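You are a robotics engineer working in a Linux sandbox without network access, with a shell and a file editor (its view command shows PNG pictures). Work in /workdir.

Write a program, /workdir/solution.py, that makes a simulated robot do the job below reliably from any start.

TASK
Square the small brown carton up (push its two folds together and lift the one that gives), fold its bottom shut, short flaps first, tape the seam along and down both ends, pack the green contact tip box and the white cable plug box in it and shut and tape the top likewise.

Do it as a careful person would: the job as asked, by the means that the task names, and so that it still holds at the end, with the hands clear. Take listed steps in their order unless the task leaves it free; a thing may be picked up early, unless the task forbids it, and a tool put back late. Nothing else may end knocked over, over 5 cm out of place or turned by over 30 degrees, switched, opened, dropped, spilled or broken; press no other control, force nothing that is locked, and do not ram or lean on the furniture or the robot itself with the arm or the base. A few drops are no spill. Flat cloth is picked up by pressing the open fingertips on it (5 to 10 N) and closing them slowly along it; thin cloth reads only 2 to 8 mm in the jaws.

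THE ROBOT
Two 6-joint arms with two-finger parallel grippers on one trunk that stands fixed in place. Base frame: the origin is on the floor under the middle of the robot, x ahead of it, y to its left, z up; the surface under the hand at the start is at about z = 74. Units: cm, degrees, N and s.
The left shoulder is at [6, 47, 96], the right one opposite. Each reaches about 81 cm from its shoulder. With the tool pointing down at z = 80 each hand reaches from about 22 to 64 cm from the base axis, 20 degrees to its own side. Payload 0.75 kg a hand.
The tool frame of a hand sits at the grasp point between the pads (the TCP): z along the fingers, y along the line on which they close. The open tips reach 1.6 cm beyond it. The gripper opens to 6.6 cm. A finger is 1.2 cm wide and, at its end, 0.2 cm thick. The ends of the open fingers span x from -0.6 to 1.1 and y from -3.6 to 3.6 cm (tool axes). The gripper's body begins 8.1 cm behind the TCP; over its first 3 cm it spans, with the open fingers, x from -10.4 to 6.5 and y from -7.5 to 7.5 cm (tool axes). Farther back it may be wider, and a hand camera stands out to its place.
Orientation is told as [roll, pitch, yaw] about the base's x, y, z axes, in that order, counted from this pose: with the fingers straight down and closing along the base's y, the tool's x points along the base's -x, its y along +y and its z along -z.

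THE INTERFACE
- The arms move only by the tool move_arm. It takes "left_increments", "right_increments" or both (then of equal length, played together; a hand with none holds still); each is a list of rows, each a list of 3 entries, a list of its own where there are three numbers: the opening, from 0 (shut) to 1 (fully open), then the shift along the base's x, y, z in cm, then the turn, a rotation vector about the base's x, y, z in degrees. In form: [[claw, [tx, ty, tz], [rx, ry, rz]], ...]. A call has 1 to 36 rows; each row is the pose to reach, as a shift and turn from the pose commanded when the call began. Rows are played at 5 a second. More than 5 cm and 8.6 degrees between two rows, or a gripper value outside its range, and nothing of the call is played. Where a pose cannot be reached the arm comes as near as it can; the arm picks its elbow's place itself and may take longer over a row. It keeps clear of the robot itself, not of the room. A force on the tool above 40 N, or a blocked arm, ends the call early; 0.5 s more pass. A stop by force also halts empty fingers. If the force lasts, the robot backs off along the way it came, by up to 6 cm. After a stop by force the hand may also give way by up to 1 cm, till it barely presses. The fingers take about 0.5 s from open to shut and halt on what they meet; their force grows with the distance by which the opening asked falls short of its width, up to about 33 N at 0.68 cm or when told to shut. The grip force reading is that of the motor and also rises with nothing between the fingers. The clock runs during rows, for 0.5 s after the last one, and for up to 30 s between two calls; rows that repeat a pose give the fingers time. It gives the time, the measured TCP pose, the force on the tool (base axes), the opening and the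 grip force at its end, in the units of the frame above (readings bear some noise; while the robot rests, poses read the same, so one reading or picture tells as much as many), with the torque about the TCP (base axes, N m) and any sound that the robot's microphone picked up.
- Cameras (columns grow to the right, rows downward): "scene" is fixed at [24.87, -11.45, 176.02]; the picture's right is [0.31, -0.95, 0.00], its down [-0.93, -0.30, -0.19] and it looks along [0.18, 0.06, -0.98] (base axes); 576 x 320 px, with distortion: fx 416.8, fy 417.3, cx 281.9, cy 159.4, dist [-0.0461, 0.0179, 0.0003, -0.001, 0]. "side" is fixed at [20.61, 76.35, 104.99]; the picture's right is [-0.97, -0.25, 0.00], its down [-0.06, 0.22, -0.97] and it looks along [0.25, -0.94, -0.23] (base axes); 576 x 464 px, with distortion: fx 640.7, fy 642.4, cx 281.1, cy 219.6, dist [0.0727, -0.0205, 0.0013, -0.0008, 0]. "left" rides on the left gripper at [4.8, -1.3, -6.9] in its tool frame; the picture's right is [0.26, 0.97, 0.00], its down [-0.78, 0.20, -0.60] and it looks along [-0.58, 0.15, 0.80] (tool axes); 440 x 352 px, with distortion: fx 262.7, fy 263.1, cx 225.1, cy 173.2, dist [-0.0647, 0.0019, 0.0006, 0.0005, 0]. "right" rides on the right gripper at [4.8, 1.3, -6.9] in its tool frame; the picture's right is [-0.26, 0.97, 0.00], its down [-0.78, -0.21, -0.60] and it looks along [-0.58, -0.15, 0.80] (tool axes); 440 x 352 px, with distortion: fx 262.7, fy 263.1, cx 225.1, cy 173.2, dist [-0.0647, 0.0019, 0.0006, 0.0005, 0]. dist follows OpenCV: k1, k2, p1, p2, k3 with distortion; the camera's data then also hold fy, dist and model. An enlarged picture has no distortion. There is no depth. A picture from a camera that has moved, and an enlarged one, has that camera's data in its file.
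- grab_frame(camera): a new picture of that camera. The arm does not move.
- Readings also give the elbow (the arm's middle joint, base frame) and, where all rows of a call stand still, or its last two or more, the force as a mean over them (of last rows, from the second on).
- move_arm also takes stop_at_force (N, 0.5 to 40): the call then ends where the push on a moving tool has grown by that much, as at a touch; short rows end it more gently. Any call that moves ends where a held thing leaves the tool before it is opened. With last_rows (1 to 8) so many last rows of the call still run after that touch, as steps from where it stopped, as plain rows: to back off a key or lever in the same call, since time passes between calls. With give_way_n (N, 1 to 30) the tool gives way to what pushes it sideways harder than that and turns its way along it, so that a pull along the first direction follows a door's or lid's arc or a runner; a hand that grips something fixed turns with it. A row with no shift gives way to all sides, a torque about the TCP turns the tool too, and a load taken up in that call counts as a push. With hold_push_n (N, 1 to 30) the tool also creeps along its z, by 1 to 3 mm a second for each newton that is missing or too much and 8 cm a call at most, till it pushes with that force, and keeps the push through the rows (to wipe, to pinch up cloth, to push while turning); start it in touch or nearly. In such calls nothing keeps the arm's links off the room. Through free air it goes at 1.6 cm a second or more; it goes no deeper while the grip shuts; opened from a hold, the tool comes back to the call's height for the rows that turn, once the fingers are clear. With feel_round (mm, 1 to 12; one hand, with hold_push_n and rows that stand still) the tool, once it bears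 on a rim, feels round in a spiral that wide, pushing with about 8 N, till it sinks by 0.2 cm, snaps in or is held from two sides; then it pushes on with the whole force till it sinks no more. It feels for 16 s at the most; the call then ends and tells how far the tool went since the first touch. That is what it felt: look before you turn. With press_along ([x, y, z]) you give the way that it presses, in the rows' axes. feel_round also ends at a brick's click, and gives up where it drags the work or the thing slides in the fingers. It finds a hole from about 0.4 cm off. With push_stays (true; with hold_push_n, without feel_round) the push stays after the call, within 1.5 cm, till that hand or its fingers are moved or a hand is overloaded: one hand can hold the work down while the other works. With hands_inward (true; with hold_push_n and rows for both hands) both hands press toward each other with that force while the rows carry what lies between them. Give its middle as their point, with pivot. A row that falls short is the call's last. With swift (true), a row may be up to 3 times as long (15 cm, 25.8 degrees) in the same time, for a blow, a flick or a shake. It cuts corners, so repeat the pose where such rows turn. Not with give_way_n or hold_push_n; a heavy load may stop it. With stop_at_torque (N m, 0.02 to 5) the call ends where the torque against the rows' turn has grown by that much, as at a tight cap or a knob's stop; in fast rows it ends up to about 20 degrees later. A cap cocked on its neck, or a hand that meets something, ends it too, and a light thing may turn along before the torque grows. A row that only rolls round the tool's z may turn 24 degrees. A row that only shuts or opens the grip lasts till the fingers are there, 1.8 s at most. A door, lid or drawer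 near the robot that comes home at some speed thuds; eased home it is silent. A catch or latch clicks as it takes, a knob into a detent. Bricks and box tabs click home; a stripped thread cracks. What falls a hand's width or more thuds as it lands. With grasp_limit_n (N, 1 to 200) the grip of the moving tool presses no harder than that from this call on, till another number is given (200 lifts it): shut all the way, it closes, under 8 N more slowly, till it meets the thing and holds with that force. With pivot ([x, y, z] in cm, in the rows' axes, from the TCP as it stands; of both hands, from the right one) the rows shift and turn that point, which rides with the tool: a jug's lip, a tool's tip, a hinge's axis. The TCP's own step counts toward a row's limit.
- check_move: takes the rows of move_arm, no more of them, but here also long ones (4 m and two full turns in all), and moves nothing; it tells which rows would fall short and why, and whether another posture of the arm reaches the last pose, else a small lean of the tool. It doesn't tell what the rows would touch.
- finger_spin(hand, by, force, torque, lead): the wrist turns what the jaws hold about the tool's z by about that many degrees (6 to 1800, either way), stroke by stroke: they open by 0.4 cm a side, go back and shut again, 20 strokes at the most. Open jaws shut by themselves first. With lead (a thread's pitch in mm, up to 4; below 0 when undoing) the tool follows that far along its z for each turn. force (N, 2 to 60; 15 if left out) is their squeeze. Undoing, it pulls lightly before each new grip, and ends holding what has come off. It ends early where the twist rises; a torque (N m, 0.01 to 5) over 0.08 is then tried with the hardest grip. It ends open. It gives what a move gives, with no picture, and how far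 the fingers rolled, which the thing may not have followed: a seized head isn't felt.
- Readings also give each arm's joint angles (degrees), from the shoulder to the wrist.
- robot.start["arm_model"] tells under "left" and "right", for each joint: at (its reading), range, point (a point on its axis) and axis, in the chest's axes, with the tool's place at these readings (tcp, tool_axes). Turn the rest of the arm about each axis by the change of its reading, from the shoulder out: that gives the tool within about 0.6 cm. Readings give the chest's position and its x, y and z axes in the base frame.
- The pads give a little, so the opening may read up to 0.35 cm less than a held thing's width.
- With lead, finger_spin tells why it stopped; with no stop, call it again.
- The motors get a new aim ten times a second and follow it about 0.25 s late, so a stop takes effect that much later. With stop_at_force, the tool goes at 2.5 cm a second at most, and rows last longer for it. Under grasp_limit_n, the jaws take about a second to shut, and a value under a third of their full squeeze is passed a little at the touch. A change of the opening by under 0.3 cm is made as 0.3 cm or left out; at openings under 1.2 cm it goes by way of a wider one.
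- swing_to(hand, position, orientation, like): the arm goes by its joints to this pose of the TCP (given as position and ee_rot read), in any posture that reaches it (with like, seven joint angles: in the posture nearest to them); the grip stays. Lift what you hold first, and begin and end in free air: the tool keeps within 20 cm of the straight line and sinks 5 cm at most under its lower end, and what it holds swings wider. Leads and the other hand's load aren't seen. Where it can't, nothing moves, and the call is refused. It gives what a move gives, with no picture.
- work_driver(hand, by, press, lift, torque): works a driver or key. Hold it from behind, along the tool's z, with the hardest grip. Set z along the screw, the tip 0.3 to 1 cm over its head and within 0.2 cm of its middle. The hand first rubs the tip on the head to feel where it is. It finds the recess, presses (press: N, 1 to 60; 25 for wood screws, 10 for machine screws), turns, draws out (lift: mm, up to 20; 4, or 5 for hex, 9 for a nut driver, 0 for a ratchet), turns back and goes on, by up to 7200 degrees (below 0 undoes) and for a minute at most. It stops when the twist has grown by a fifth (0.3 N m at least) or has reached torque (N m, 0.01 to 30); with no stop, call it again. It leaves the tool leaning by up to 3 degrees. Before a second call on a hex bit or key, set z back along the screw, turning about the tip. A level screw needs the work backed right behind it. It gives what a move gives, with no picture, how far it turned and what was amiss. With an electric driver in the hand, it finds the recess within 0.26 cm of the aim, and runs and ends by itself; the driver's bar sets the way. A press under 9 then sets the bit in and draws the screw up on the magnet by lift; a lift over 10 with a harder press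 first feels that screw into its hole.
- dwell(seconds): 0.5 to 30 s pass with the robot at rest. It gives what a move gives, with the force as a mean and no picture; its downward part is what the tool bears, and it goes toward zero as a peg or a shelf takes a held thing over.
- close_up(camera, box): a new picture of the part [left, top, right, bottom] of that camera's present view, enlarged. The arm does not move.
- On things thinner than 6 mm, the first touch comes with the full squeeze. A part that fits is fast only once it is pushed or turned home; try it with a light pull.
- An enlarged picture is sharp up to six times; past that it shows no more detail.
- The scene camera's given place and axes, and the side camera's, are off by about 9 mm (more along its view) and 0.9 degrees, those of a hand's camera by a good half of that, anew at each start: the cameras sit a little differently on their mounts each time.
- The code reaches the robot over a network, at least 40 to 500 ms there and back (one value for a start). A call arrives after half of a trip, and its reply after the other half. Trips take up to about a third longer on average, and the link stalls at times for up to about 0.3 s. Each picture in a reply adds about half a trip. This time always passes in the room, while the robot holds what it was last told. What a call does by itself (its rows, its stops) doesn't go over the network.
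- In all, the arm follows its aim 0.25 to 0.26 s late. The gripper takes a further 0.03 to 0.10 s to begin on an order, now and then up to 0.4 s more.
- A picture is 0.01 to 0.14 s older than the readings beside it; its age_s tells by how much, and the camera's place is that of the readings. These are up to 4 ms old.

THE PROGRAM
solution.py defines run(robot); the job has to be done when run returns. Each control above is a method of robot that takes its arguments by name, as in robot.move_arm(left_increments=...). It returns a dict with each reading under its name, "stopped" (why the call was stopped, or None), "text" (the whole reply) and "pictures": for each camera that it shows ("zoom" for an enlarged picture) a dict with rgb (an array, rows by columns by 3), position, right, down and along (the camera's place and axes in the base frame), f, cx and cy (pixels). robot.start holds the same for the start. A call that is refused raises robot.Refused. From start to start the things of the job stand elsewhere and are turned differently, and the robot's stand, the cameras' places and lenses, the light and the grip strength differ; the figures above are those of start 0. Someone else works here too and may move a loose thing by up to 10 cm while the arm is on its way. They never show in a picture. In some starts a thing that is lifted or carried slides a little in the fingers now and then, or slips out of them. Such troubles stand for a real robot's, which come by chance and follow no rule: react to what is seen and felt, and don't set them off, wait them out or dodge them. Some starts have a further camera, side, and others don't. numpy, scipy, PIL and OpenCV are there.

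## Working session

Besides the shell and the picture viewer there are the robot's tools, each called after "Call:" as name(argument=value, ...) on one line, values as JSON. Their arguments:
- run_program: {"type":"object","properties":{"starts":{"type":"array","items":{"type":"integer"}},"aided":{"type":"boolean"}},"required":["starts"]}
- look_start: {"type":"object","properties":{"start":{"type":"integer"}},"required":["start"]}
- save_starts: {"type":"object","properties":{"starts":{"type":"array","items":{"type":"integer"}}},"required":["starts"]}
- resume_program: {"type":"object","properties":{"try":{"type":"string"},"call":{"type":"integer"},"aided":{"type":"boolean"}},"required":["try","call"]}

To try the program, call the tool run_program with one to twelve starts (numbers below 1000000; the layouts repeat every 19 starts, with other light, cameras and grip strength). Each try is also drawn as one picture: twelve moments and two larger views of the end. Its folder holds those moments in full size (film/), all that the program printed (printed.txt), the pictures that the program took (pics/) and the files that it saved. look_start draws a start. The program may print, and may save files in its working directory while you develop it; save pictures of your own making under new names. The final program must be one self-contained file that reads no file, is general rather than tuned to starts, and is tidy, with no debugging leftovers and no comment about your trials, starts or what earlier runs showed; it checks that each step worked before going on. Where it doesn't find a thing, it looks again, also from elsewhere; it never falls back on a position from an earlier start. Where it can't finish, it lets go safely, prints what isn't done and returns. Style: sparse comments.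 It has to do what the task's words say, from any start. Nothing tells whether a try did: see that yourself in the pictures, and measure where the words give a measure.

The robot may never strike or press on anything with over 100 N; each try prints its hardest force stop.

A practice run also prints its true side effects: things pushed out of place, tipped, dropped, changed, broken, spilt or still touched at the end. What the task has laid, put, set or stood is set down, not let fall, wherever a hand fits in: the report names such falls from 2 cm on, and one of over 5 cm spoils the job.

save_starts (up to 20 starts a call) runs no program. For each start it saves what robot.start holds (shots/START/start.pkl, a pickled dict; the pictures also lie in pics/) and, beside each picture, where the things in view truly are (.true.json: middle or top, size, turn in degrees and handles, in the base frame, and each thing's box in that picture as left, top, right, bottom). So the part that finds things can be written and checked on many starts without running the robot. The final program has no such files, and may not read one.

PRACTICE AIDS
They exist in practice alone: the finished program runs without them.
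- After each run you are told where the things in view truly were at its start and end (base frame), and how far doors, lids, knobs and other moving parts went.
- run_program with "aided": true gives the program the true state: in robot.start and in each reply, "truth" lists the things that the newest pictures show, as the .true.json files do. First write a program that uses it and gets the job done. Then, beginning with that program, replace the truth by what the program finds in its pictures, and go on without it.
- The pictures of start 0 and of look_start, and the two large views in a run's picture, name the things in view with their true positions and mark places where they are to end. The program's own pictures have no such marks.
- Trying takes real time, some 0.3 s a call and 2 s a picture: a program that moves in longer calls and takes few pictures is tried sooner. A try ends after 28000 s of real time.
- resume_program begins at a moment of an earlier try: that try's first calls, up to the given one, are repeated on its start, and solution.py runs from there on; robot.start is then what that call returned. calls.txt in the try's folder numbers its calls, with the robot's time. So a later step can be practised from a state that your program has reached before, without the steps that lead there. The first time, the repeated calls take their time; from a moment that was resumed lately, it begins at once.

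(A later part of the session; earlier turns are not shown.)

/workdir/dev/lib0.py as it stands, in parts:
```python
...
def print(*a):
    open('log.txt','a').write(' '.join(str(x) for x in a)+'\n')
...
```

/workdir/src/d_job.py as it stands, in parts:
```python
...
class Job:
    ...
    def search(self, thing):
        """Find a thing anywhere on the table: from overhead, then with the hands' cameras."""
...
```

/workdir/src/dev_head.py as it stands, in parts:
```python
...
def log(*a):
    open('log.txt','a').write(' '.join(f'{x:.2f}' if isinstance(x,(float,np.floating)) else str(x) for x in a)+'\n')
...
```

```bash
cd /workdir && cat > dev/g.sh <<'EOF'
#!/bin/bash
# g.sh RUN/start pattern : compact roller log
cd /workdir; grep "roller\|>> .*heard\|tilt\|hold\|RETRY\|  tape " runs/${1/\//_start}/log.txt | python3 -c "
import sys,re
out=[]
for l in sys.stdin:
    l=re.sub(r'np.float64|array|[()]','',l); l=re.sub(r'(\d\.\d)\d+',r'\1',l); l=re.sub(r' +',' ',l).strip(); l=re.sub(r' c \[.*','',l).replace('[ ','[').replace(', ',',')
    out.append(l)
h=''
for l in out:
    if l.startswith('>>'): h+=' '+l.split('heard:')[1]; continue
    if re.search(r'''$2''',l): print(l,h)
    h=''
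"
EOF
chmod +x dev/g.sh; for s in 0 7 13; do echo == $s; dev/g.sh 096/$s '^\d+ -1[34]|tilt' | head -16; done;  echo == 2; dev/g.sh 096/2 '^\d+ -1[34]' | sed -n 13,30p
```

```text
== 0
tilt 0 19.5 
tilt 0 25 
507 -14.3,-0.2 roller [-15.1 -1. 0.3] dev [0. 1. -1.] e [-0.2 0. 0.4] w 2.1 
509 -13.5,-0.3,0.0,[0.,0.,0.] roller [-13.6 -0.9 -0.5] dev [-1. 1. -0.] e [0.3 -0. -0.6] w 2.1   rip
511 -13.5,-0.3,0.3,[-0. ,-0. ,0.3] roller [-13.6 -1. -0.3] dev [-0. 0. -1.] e [0.3 0.1 -0.6] w 2.2 
513 -13.5,-2.4,0.4,[-0.1,-0.1,0.5] roller [-13.8 -1.2 -2.1] dev [-0. 1. -2.] e [0.2 -0.2 -0.2] w 2.2   rip
515 -13.5,-4.4,0.5,[-0. ,-0. ,0.4] roller [-13.8 -1.3 -3.8] dev [-1. 1. -2.] e [0.1 -0.1 0.1] w 2.2   rip
517 -13.5,-4.4,0.5,[0. ,0. ,0.2] roller [-13.8 -1.3 -4.1] dev [-1. 1. -2.] e [0. -0.2 0.1] w 2.2 
{'name': 'green contact tip box','centre': [42.7,-2.4,76.5],'size': [10.0,5.0,3.5],'yaw': 102.0,'tilt': 0,'foot_top_z': [74.7,78.2]} 
{'name': 'white cable plug box','centre': [36.0,-4.7,77.0],'size': [12.5,5.5,4.5],'yaw': -82.0,'tilt': 0,'foot_top_z': [74.7,79.2]} 
tilt 0 14.6 
tilt 0 22.9 
811 -14.3,-0.2 roller [-15.2 -0.7 -0. ] dev [-1. 3. -1.] e [-0. -0.1 0.2] w 2.1 
813 -13.5,-0.3,0.0,[0.,0.,0.] roller [-13.9 -0.7 -0.9] dev [-0. 3. -1.] e [0.4 -0.4 -0.8] w 2.2   rip
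815 -13.5,-0.3,0.4,[0.2,0.2,0.5] roller [-13.8 -0.8 -0.9] dev [0. 2. -3.] e [0.3 -0.4 -0.8] w 2.2 
817 -13.5,-2.4,0.7,[0.3,0.2,0.8] roller [-13.9 -0.5 -2.2] dev [0. 2. -3.] e [0.1 -0.4 -0.1] w 2.2   rip
== 7
tilt 0 19.5 
tilt 0 22.7 
391 -14.3,-0.2 roller [-15.2 -1.6 -0.3] dev [-0. 5. -1.] e [-0. 0. -0.2] w 2.1 
393 -13.5,-0.3,0.0,[0.,0.,0.] roller [-13.7 -1.8 -0.8] dev [0. 5. -1.] e [0.5 -0.4 -0.9] w 2.2 
395 -13.5,-0.3,0.7,[0.1,0.1,0.4] roller [-13.9 -1.5 -0.9] dev [-0. 5. -3.] e [0.2 -0.2 -0.9] w 2.2 
397 -13.5,-2.4,0.8,[0.2,0.2,0.7] roller [-14. -1.3 -2.4] dev [-1. 5. -3.] e [0.4 -0.3 -0.4] w 2.2 
399 -13.5,-4.4,0.8,[0.2,0.1,0.5] roller [-13.8 -1.4 -4.6] dev [-0. 5. -3.] e [0.4 -0.4 -0.4] w 2.2 
401 -13.5,-4.4,0.8,[0.1,0.1,0.5] roller [-14. -1.4 -4.8] dev [-1. 5. -3.] e [0.4 -0.3 -0.5] w 2.2 
tilt 0 19.5 
tilt 0 25 
488 -14.3,-0.2 roller [-15.6 -0.9 -0.1] dev [-0. 0. -1.] e [0.1 0. -0. ] w 2.1 
490 -13.5,-0.3,0.3,[0.,0.,0.] roller [-13.9 -0.8 -0.8] dev [-0. 0. -1.] e [0.5 -0.1 -0.9] w 2.2   rip
492 -13.5,-0.3,1.1,[0.1,0.1,0.5] roller [-13.8 -0.9 -0.6] dev [-0. 0. -3.] e [0.2 -0.1 -0.7] w 2.2 
494 -13.5,-2.4,1.1,[0.1,0.1,0.6] roller [-13.8 -0.8 -2.2] dev [0. 0. -3.] e [0.3 -0.3 -0.2] w 2.2   rip
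496 -13.5,-4.4,1.1,[0.1,0.1,0.5] roller [-13.9 -0.9 -4.6] dev [0. 0. -4.] e [0.3 -0.4 -0.2] w 2.2   rip
498 -13.5,-4.4,1.1,[0.1,0.1,0.4] roller [-13.8 -0.9 -4.9] dev [0. 0. -4.] e [0.3 -0.3 -0.5] w 2.2 
== 13
tilt 0 19.5 
tilt 0 21.5 
369 -14.3,-0.2 roller [-14.7 -1.7 -0.5] dev [-1. 14. 1.] e [-0.2 -0. 0. ] w 2.2 
371 -13.5,-0.3,0.0,[0.,0.,0.] roller [-13.6 -1.9 -1.5] dev [-0. 14. -1.] e [0.3 -0.2 -0.8] w 2.2 
373 -13.5,-0.3,0.3,[0.2,0.1,0.5] roller [-13.6 -1.7 -1.4] dev [-1. 14. -3.] e [0.4 -0.2 -0.8] w 2.2 
375 -13.5,-2.4,0.8,[0.2,0.1,0.6] roller [-13.7 -1.7 -3.9] dev [-1. 14. -5.] e [0.4 -0.2 -0.8] w 2.3 
377 -13.5,-4.4,0.8,[0.1,0.1,0.7] roller [-13.6 -1.7 -5.3] dev [-1. 14. -5.] e [0.5 -0.4 -0.3] w 2.3 
379 -13.5,-4.4,0.8,[0.1,0.1,0.5] roller [-13.7 -1.7 -5.5] dev [-1. 14. -5.] e [0.4 -0.4 -0.2] w 2.3 
tilt 0 19.5 
tilt 0 19.5 
tilt 0 22.7 
504 -14.3,-0.2 roller [-15. -0.9 -0.6] dev [-0. 11. 0.] e [-0.2 -0. 0.2] w 2.2 
506 -13.5,-0.3,0.6,[0.,0.,0.] roller [-13.6 -0.8 -2.1] dev [-1. 12. -3.] e [0.3 -0.3 -0.8] w 2.2   rip
508 -13.5,-0.3,1.4,[0.1,0.1,0.5] roller [-13.6 -0.9 -2.2] dev [-0. 12. -6.] e [0. -0.1 -0.9] w 2.3   rip
510 -13.5,-2.4,1.4,[0.1,0.1,0.8] roller [-13.6 -0.7 -3.4] dev [-1. 12. -5.] e [0.2 -0.2 -0.1] w 2.3 
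512 -13.5,-4.4,1.4,[0.1,0. ,0.6] roller [-13.6 -0.7 -5.8] dev [-0. 12. -5.] e [0.2 -0.3 -0.2] w 2.3   rip
== 2
501 -14.3,-0.2 roller [-14.1 0.3 -0.3] dev [-0. 13. 0.] e [-0.2 -0.1 0.4] w 2.1 
503 -13.5,-0.3,0.6,[0.,0.,0.] roller [-13.6 0.1 -2.6] dev [-1. 13. -6.] e [0.2 -0.2 -0.5] w 2.3 
505 -13.5,-0.3,1.3,[0. ,0. ,0.4] roller [-13.6 0. -2.5] dev [1. 12. -7.] e [-0.2 -0. -0.5] w 2.3   rip
507 -13.5,-2.4,1.4,[0.1,0.1,0.6] roller [-13.5 0.1 -4. ] dev [1. 12. -7.] e [-0.2 -0.1 -0.1] w 2.3   rip
509 -13.5,-4.4,1.4,[0.1,0.1,0.5] roller [-13.7 -0. -6.2] dev [1. 12. -7.] e [-0.2 -0.1 -0. ] w 2.3 
511 -13.5,-4.4,1.4,[0.1,0.1,0.4] roller [-13.5 -0. -6.2] dev [1. 12. -7.] e [-0.3 -0.2 -0.1] w 2.3 
566 -14.3,-0.2 roller [-14.7 0.2 -0.1] dev [-1. 11. 0.] e [-0.2 -0. -0.1] w 2.2 
568 -13.5,-0.3,0.9,[0.,0.,0.] roller [-13.6 0.1 -1.8] dev [-0. 10. -5.] e [0.3 -0.2 -0.9] w 2.2 
570 -13.5,-0.3,1.7,[0.1,0. ,0.5] roller [-13.6 0.3 -1.7] dev [0. 10. -6.] e [0.1 -0.1 -0.8] w 2.3   rip
572 -13.5,-2.4,1.7,[0.1,0.1,0.7] roller [-13.7 0.2 -3.1] dev [0. 10. -7.] e [0.1 -0.2 -0.3] w 2.3 
574 -13.5,-4.4,1.7,[0.1,0.1,0.6] roller [-13.7 0.2 -5.3] dev [1. 10. -7.] e [0.1 -0.1 -0.4] w 2.3   rip
576 -13.5,-4.4,1.7,[0.1,0.1,0.5] roller [-13.6 0.2 -5.4] dev [1. 10. -7.] e [0.2 -0.2 -0.4] w 2.3 
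633 -14.3,-0.2 roller [-14.8 -0.2 -0.2] dev [-0. 12. 0.] e [-0.1 -0.1 -0.1] w 2.2 
635 -13.5,-0.3,0.9,[0.,0.,0.] roller [-13.6 -0.3 -1.7] dev [-1. 12. -4.] e [0.3 -0.3 -0.7] w 2.2 
637 -13.5,-0.3,1.7,[0.2,0.2,0.5] roller [-13.8 -0.1 -1.9] dev [-0. 12. -7.] e [-0. -0.1 -0.7] w 2.3   rip
639 -13.5,-2.4,1.7,[0.3,0.3,0.7] roller [-13.6 0.3 -3.2] dev [-0. 12. -7.] e [0. -0.2 -0.1] w 2.3 
641 -13.5,-4.4,1.7,[0.3,0.3,0.5] roller [-13.5 0.4 -5.4] dev [1. 12. -7.] e [0.1 -0.3 -0.1] w 2.3   rip
643 -13.5,-4.4,1.7,[0.3,0.2,0.5] roller [-13.7 0.4 -5.6] dev [1. 12. -7.] e [0.1 -0.3 -0. ] w 2.3 
```

```bash
cd /workdir && for s in 0 2 4 5 6 7 13; do echo == $s; dev/g.sh 096/$s '^\d+ (13.5,-3.1|8.8,|-0.8,|-8.6,|-13.5,-2.4)|^hold' | python3 -c "
import sys,re
o=[]
for l in sys.stdin:
    if l.startswith('hold'): o.append('\n'+' '.join(l.split()[:4])+' fit'+l.split()[-1]); continue
    m=re.search(r'roller \[(\S+) (\S+) +(\S+?) ?\] dev \[(\S+) (\S+) (\S+)\] e (.*?) w',l); o.append(f'| {l.split()[1][:5]}: y{m[2]} d{m[5]}')
print(' '.join(' '.join(o).split(' '))[1:].replace('\n','\n ')[:620])"; grep "see.*carto 1" runs/096_start$s/log.txt | grep "90.   90" | head -1 | cut -c1-100; done
```

```text
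== 0
hold [0.9 0.0 -0.2] fit0.7 | 13.5,: y0.3 d2. | 8.8,1: y-0.2 d1. | -0.8,: y-1.1 d-0. | -8.6,: y-1.1 d-0. | -13.5: y-1.2 d1. 
 hold [2.8 -0.0 -0.4] fit0.7 | 13.5,: y0.4 d5. | 8.8,1: y-0.1 d3. | -0.8,: y-0.3 d2. | -8.6,: y-0.3 d2. | -13.5: y-0.5 d2.
  see 448 carto 1 [ 38.5 -15.8 -48.    1.5  90.   90.   92.2] [-0.1 -0.3  0. ]
== 2
hold [12.1 -0.1 -0.7] fit0.9 | 13.5,: y0.2 d12. | 8.8,1: y-0.1 d12. | -0.8,: y-0.3 d11. | -8.6,: y-0.4 d11. | -13.5: y-0.1 d13. 
 hold [10.6 -0.0 -0.6] fit0.6 | -13.5: y0.4 d12. 
 hold [12.1 -0.0 -0.3 fit0.9 | -13.5: y0.1 d12. 
 hold [8.6 -0.1 -0.5] fit0.5 
 hold [8.4 -0.0 -0.4] fit0.5 
 hold [8.4 -0.1 -0.5 fit0.6 | -13.5: y0.2 d10. 
 hold [11.1 -0.1 -0.2] fit0.7 | -13.5: y0.3 d12. 
 hold [11.7 -0.1 -0.4] fit0.9 | -13.5: y0.3 d12. 
 hold [13.9 -0.1 -1.1] fit0.8 | -13.5: y0.3 d14. 
 hold [8.0 -0.1 -0.7] fit0.5 
 hold [7.9 -0.1 -0.7] fit0.5 
 hold [8.0 -0.2 -0.6] fit0.6 | -13.5: y0.1 d9. 
 hold [11.4 -0.1 -0.5] fit
  see 312 carto 1 [ 38.6 -15.9 -47.3   0.7  90.   90.   93.9] [-0.6 -0.  -0.3]
== 4
hold [11.4 -0.1 -1.2] fit0.8 | 13.5,: y0.1 d12. | 8.8,1: y-0.1 d11. | -0.8,: y-0.3 d11. | -8.6,: y-0.7 d11. | -13.5: y-0.9 d12. 
 hold [11.3 -0.1 -0.7 fit0.7 | -13.5: y-0. d13.
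  see 289 carto 1 [ 38.5 -15.8 -47.8   1.3  90.   90.   90.2] [-0.5 -0.4 -0.8]
== 5
hold [9. 0. 0.] fit0.0 
 hold [12.3 -0.0 0.1] fit0.5 
 hold [9. 0. 0.] fit0.0 
 hold [9. 0. 0.] fit0.0 
 hold [9. 0. 0.] fit0.0 
 hold [13.0 -0.0 0.3] fit0.5 
 hold [9. 0. 0.] fit0.0 
 hold [8.2 -0.0 -0.4] fit0.6 
 hold [9. 0. 0.] fit0.0 
 hold [9. 0. 0.] fit0.0 
 hold [11.8 -0.0 0.0] fit0.5 
 hold [9. 0. 0.] fit0.0 
 hold [6.7 -0.2 0.0] fit0.7 | 13.5,: y0.7 d7. | 8.8,1: y0.7 d6. | -0.8,: y0.2 d5. | -8.6,: y0.2 d5. | -13.5: y-0. d3. 
 hold [2.8 -0.0 0.2] fit0.8 | 8.8,1: y0.5 d1. | -0.8,: y1.4 d0. | -8.6,: y1.4 d-0. 
 hold [8.1 0.0 -0.0] fit0.5 
 hold [11.0 -0.0 0.1 fit0.5 
 hold [9. 0. 0.] fit0.0 
 hold [5.0 0.1 
  see 315 carto 1 [ 40.2 -15.9 -49.2   1.3  90.   90.   93.2] [-0.3 -0.3  0.8]
== 6
hold [12.6 -0.2 -0.0] fit0.7 | 13.5,: y-0.1 d13. | 8.8,1: y-0.1 d12. | -0.8,: y-0.7 d12. | -8.6,: y-0.4 d12. | -13.5: y-0.1 d13. 
 hold [11.3 -0.5 -1.2 fit0.7 | -13.5: y0.1 d12. 
 hold [14.3 0.2 -0.6] fit0.7 | -13.5: y0.2 d14. 
 hold [13.5 -0.0 -0.5] fit0.7 | -13.5: y0. d14. 
 hold [17.5 0.7 -0.6] fit0.6 | -13.5: y-0. d16. 
 hold [18.5 0.7 -0.6] fit0.6 | -13.5: y-0.4 d16. 
 hold [12.9 -0.1 -0.0] fit0.6 | -13.5: y0.1 d13. 
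 hold [18.2 0.6 -0.4] fit0.7 | -13.5: y-0.2 d16. 
 hold [11.1 -0.3 -0.3] fit0.7 | -13.5: y0.5 d12. 
 hold [10.0 -0.3 -0.4] fit0.7 | -13.5: y0.3 d11. 
 hold [13.9 0.0 -0.7] fit0.7 | -13.5: y0.3 d
  see 357 carto 1 [ 38.6 -15.9 -48.6   0.8  90.   90.   90.5] [ 0.1  0.1 -0.6]
== 7
hold [6.9 -0.4 -0.6 fit0.6 | 13.5,: y0.4 d7. | 8.8,1: y-0.2 d6. | -0.8,: y-1.4 d5. | -8.6,: y-1.3 d5. | -13.5: y-1.3 d5. 
 hold [3.9 -0.7 -0.7] fit0.6 | 8.8,1: y-0.7 d2. | -0.8,: y-1. d0. | -8.6,: y-0.8 d-0. | -13.5: y-0.8 d0. 
 hold [4.1 -0.0 0.9] fit0.5 
 hold [-0.1 -0.5 -0.7] fit0.7 | 13.5,: y1.5 d3. | 8.8,1: y0.4 d1. | -0.8,: y-0.4 d-1. | -8.6,: y-0.2 d-1. | -13.5: y-0.2 d-1.
  see 332 carto 1 [ 38.8 -16.  -48.2   0.3  90.   90.   91.1] [-0.3 -0.2 -0.2]
== 13
hold [13.2 0.0 0.2] fit0.5 
 hold [14.4 -0.5 -0.0] fit0.8 | 13.5,: y0.3 d14. | 8.8,1: y-0. d13. | -0.8,: y-0.9 d14. | -8.6,: y-1.4 d13. | -13.5: y-1.7 d14. 
 hold [5.5 -0.0 0.0] fit0.5 
 hold [7.7 -0.1 -0.5 fit0.5 
 hold [9.1 -0.4 -0.1] fit0.8 
 hold [10.9 0.0 0.4] fit0.5 
 hold [13.2 -0.4 0.0] fit0.8 | 8.8,1: y-0.5 d11. | -0.8,: y-0.6 d11. | -8.6,: y-0.9 d11. | -13.5: y-0.7 d12. 
 hold [9.7 0.0 0.3] fit0.5 
 hold [11.6 -0.2 -0.4] fit0.8 | 8.8,1: y-0.4 d10. | -0.8,: y-1.2 d9. | -8.6,: y-1. d8. 
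 hold [13.3 0.0 0.0] fit0.5 
 hold [14.5 -0.5 0.1 fit0.8 | 8.8,1: y-0.3 d13. | -0.8,: y-0.4 d12. | -8.6,: y-0.5 d12. 
 h
  see 309 carto 1 [ 37.6 -17.3 -47.6   1.5  90.   90.   90. ] [-0.3 -0.3  0.4]
```

```bash
cd /workdir && for s in 7 13; do echo == $s; grep "roller\|anchor" runs/096_start$s/log.txt | sed 's/np.float64//g; s/array//g; s/  */ /g; s/\([0-9]\.[0-9]\)[0-9]*/\1/g; s/[()]//g' | sed -n '7,18p' | cut -c1-175; done
```

```text
== 7
 352 11.2, 2.5 roller [11.4 0.3 2.9] dev [-1. 7. 1.] e [-0. -0.2 -0.1] w 2.2 c [ 39. -15.8 132. ]
 354 10.8, 1.5, 0.0, [0., 0., 0.] roller [10.7 -0.1 1.7] dev [-1. 6. 1.] e [-0.1 -0.1 -0.4] w 2.2 c [ 39.1 -15.7 132. ]
 356 10.8, 1.5, 0.4, [ 0.1, -0. , 0. ] roller [10.4 -0. 1.7] dev [-1. 6. 1.] e [-0.2 0.1 -0. ] w 2.2 c [ 39.2 -15.7 132. ]
 358 8.8, 1.5, 0.4, [ 0.1, -0.3, 0. ] roller [ 8.7 -0.2 1.8] dev [-1. 6. 0.] e [-0.2 -0.1 -0. ] w 2.1 c [ 39.1 -15.7 132. ]
 360 6.9, 1.5, 0.4, [ 0.1, -0.2, 0. ] roller [ 7.1 -0.4 1.7] dev [-1. 6. 1.] e [-0.1 -0.3 -0. ] w 2.1 c [ 39.1 -15.7 132. ]
 362 4.9, 1.5, 0.4, [ 0.1, -0.1, 0. ] roller [ 5. -0.2 1.7] dev [-1. 6. 1.] e [-0.2 -0.1 0. ] w 2.1 c [ 39.1 -15.7 132. ]
 364 4.9, 1.5, 0.4, [ 0. , -0.1, 0. ] roller [ 5. -0.2 1.7] dev [-1. 6. 1.] e [-0.2 -0.1 0.1] w 2.1 c [ 39.1 -15.7 132. ]
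 369 anchor F l[ 1. -0. 25.] r[ 0. -0. 4.] l[ 0.1 0.0 -0.4] r[-0.4 -0.0 -0.0] W88.8 backB:90 c:[45.7, -10.0, 87.6] y132.0 t90 frontB:90 leftB:90 rightB:90
 371 3.0, 1.5, 0.0, [0., 0., 0.] roller [ 2.5 -0.8 1.8] dev [-0. 6. 0.] e [-0.4 -0.2 -0.3] w 2.1 c [ 39.1 -15.7 132. ]
 373 3.0, 1.5, 0.3, [0.5, 0.1, 0. ] roller [ 2.5 -0.5 1.7] dev [-0. 5. -0.] e [-0.1 0.2 -0.2] w 2.2 c [ 39.6 -15.2 132. ]
 375 1.0, 1.5, 0.5, [ 0.3, -0.2, 0. ] roller [ 0.8 -1.2 1.7] dev [-1. 5. -0.] e [-0.2 0.1 0.1] w 2.1 c [ 39.7 -15.2 132. ]
 377 -0.8, 1.5, 0.4, [ 0.2, -0.3, 0. ] roller [-1.3 -1.4 1.7] dev [-1. 5. -0.] e [-0.4 -0.1 -0.1] w 2.1 c [ 39.6 -15.2 132. ]
== 13
 331 11.2, 2.5 roller [11.8 0.2 2.5] dev [-1. 14. 2.] e [ 0.2 -0.1 -0.1] w 2.2 c [ 37.8 -17. 132. ]
 333 10.8, 1.5, 0.0, [0., 0., 0.] roller [10.8 0.1 1.6] dev [-0. 14. 1.] e [-0. -0.1 -0.1] w 2.2 c [ 37.8 -17. 132. ]
 335 10.8, 1.5, 0.1, [0.1, 0. , 0. ] roller [10.7 -0. 1.5] dev [-1. 13. 1.] e [-0.1 0. -0. ] w 2.2 c [ 37.8 -17. 132. ]
 337 8.8, 1.5, 0.1, [ 0.1, -0. , 0. ] roller [ 9.1 -0. 1.5] dev [-1. 13. 1.] e [-0. 0. -0.] w 2.2 c [ 37.7 -17. 132. ]
 339 6.9, 1.5, 0.1, [ 0.1, -0.1, 0. ] roller [ 7.1 -0.1 1.5] dev [-1. 13. 1.] e [-0. -0.1 0. ] w 2.2 c [ 37.7 -17. 132. ]
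 341 4.9, 1.5, 0.1, [ 0.1, -0.1, 0. ] roller [5. 0.2 1.5] dev [ 0. 13. 0.] e [-0. 0. 0.] w 2.2 c [ 37.7 -17. 132. ]
 343 4.9, 1.5, 0.0, [ 0. , -0.1, 0. ] roller [5.1 0.2 1.5] dev [-0. 13. 1.] e [-0. 0.1 -0. ] w 2.2 c [ 37.6 -17.1 132. ]
 347 anchor F l[ 2. -2. 28.] r[3. 2. 9.] l[ 0.2 -0.0 -0.2] r[-0.1 0.1 0.0] W88.5 backB:90 backT:7 c:[45.1, -10.7, 87.6] y132.0 t90 frontB:90 leftB:90 rightB:90
 349 3.0, 1.5, 0.0, [0., 0., 0.] roller [ 2.8 -0.6 1.7] dev [-1. 14. -0.] e [ 0. -0. 0.] w 2.2 c [ 38.5 -16.2 132. ]
 351 3.0, 1.5, -0.0, [-0. , -0.1, 0. ] roller [ 2.7 -0.7 1.7] dev [-1. 14. 0.] e [-0. 0.1 -0. ] w 2.2 c [ 38.5 -16.2 132. ]
 353 1.0, 1.5, -0.0, [-0. , -0.3, 0. ] roller [ 1. -0.9 1.7] dev [-1. 14. -0.] e [-0.1 0. 0. ] w 2.2 c [ 38.5 -16.2 132. ]
 355 -0.8, 1.5, -0.1, [ 0. , -0.3, 0. ] roller [-0.8 -0.9 1.6] dev [-1. 14. 0.] e [-0.1 0. -0. ] w 2.2 c [ 38.5 -16.2 132. ]
```

```bash
cd /workdir && tail -8 runs/096_start11/log.txt | cut -c1-200; for s in 3 9; do echo == $s; sed -n '/MARK stand_up/,$p' runs/096_start$s/log.txt | head -12 | cut -c1-170; done; for s in 7 11; do echo == $s; grep -B7 -A3 "RETRY cannot find the carton" runs/096_start$s/log.txt | cut -c1-150 | uniq | awk 'NR<3||NR>6'; done
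```

```text
  File "solution.py", line 364, in move
    rows, numbers = self.rows_for(paths, speed, turn, push)
                    ~~~~~~~~~~~~~^^^^^^^^^^^^^^^^^^^^^^^^^^
  File "solution.py", line 317, in rows_for
    for number in range(max(map(len, paths.values()))):
                        ~~~^^^^^^^^^^^^^^^^^^^^^^^^^^
ValueError: max() iterable argument is empty

== 3
MARK stand_up 195
  see 196 carto 1 [ 47.  -13.8 -69.6   4.8  -0.4  -4.8   1. ] [-0.1  0.7 -0.6]
  see 199 carto 2 [ 47.  -13.8 -69.5   5.1   1.3  -6.8   0.7] [ 0.1 -0.1 -0.5]
   204 pinched 0.24 l[-0.11 -0.06 -0.13] r[-0.09 -0.05  0.43] W84.3 c:[55.3, -11.5, 87.7] y111.0 t90
   206 twisted l[-0.11 -0.06 -0.13] r[-0.17  0.07  0.37] W87.3 c:[55.1, -10.0, 87.7] y113.0 t90 rightB:52
   210 braced l[-0.1  -0.05 -0.09] r[-0.12 -0.03 -0.2 ] W84.5 c:[55.2, -10.4, 87.6] y113.0 t90 rightB:24
  see 214 carto 3 [ 47.  -13.  -67.5   5.5  -2.2 -15.1   0.9] [ 0.1  0.  -0.5]
   218  F l[ 2. -1.  6.] r[ 4. -1. -3.] l[-0.06 -0.19  0.31] r[-0.12  0.1  -0.55] W87.7 c:[54.1, -9.2, 88.6] y112.0 t91 rightB:120
   220  F l[ 0. -0. -3.] r[ 4. -0. -2.] l[ 0.1  -0.09 -0.4 ] r[-0.11  0.1  -0.47] W87.7 c:[54.1, -8.6, 87.6] y110.0 t90 rightB:63
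  see 224 carto 2 [ 46.1 -11.4 -71.3   1.3  -2.1 -19.8   2.6] [ 0.1  0.2 -1.3]
  see 229 carto 2 [ 46.1 -11.4 -71.5   1.2  -2.5 -23.1   2.6] [ 0.2 -0.2 -1.5]
   232 pinched 0.24 l[-0.02 -0.1  -0.17] r[-0.19 -0.02 -0.15] W87.6 c:[53.9, -8.7, 87.6] y109.0 t90 rightB:63
== 9
MARK stand_up 170
  see 171 carto 1 [ 41.1 -13.9 -67.9   5.3  -1.3   1.7   1.4] [-0.6 -0.3  0.1]
  see 174 carto 2 [ 41.1 -13.9 -67.9   5.7  -1.    1.8   1.4] [-0.6 -0.3  0.1]
   177 pinched 0.24 l[ 0.04 -0.15 -0.19] r[ 0.25  0.07 -0.38] W84.3 c:[50.0, -11.0, 87.7] y112.0 t90
   179 twisted l[ 0.02 -0.17 -0.25] r[-0.06 -0.18 -0.17] W88.6 c:[49.8, -10.7, 87.6] y113.0 t90 rightB:53
   183 braced l[ 0.02 -0.17 -0.25] r[ 0.11 -0.11 -0.31] W85.9 c:[49.8, -10.6, 87.6] y113.0 t90 rightB:24
  see 187 carto 3 [ 41.  -13.7 -66.8   4.2  -1.8   1.7   1.3] [-0.6 -0.3  0.2]
   191  F l[ 1. -1.  6.] r[ 5.  0. -1.] l[-0.11 -0.1   0.14] r[-0.11  0.09 -0.36] W87.5 c:[48.5, -8.8, 88.4] y112.0 t91 rightB:117
   193  F l[-1.  0. -3.] r[ 4. -0. -1.] l[ 0.1  -0.2  -0.39] r[-0.19  0.15 -0.41] W87.4 c:[48.1, -8.1, 87.6] y107.0 t90 rightB:62
  see 197 carto 2 [ 39.1 -10.8 -73.1   2.3  -0.7  -8.9   3.5] [-0.6 -0.6 -0.1]
  see 202 carto 2 [ 39.2 -10.8 -73.1   2.1  -1.5  -8.9   3.6] [-0.5 -0.6 -0.1]
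   205 pinched 0.24 l[ 0.03 -0.27 -0.16] r[-0.52  0.01 -0.11] W87.2 c:[48.1, -8.2, 87.7] y107.0 t90 rightB:62
== 7
   216  F l[ 1.  0. -3.] r[ 4. -1. -1.] l[-0.26  0.04 -0.15] r[-0.42  0.11 -0.26] W87.9 c:[44.7, -6.8, 87.6] y110.0 t90 rightB:64
  see 220 carto 2 None near [ 38.  -5. -72.   0.  -4.  -1.   2.] 
  see 233 carto 2 None near [  35.  -12. -107.    0.   -4.   -1.    2.] 
  RETRY cannot find the carton attempt>shut_flaps>crease_left_flap>find>search
  see 238 carto 1 [ 36.8 -11.5 -70.1 -11.7   0.    1.3   4.7] [ 0.3 -2.1 -0.1]
  see 243 carto 2 [ 36.8 -11.4 -69.9 -12.1   0.    1.5   6.7] [ 0.3 -2.   0.1]
   247 pinched 0.22 l[ 0.07 -0.07  0.23] r[-0.3   0.23 -0.01] W87.7 c:[44.7, -6.8, 87.8] y110.0 t90 rightB:64
== 11
  see 297 carto 1 None near [ 39. -16. -48.  -0.  37.  38.  90.] 
  see 300 carto 2 None near [ 32. -17. -53.  -0.  37.  38.  90.] 
  see 313 carto 2 None near [ 37. -20. -23.  -0.  37.  38.  90.] 
  RETRY cannot find the carton attempt>shut_flaps>bring>look>find>search
  see 320 carto 1 [ 38.8 -16.6 -46.8   0.4  30.9  33.4  90. ] [0.1 0.  0.2]
  see 325 carto 2 [ 38.9 -16.6 -47.    0.6  26.4  33.6  90. ] [0.1 0.  0. ]
   328 pinched 0.23 l[-0.03 -0.16 -0.1 ] r[-0.41  0.26 -0.15] W90.3 backB:41 c:[45.2, -10.5, 87.6] y133.0 t90 frontB:51 leftB:87 rightB:88
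```

```bash
cd /workdir && wc -l src/*.py dev/*.py
```

```text
   113 src/a_geom.py
   319 src/b_arm.py
   359 src/c_eye.py
   447 src/d_job.py
   156 src/dev_head.py
   272 src/e_flaps.py
   205 src/f_tape.py
   105 src/g_pack.py
    17 src/h_run.py
    28 dev/b.py
    23 dev/cal.py
     5 dev/dq.py
     6 dev/ed.py
    30 dev/env.py
     8 dev/k.py
    13 dev/lay.py
   139 dev/lib0.py
   143 dev/lib1.py
    16 dev/loc.py
    88 dev/mock.py
    15 dev/mont.py
    31 dev/off.py
     2 dev/order.py
    11 dev/pic.py
  2551 total
```

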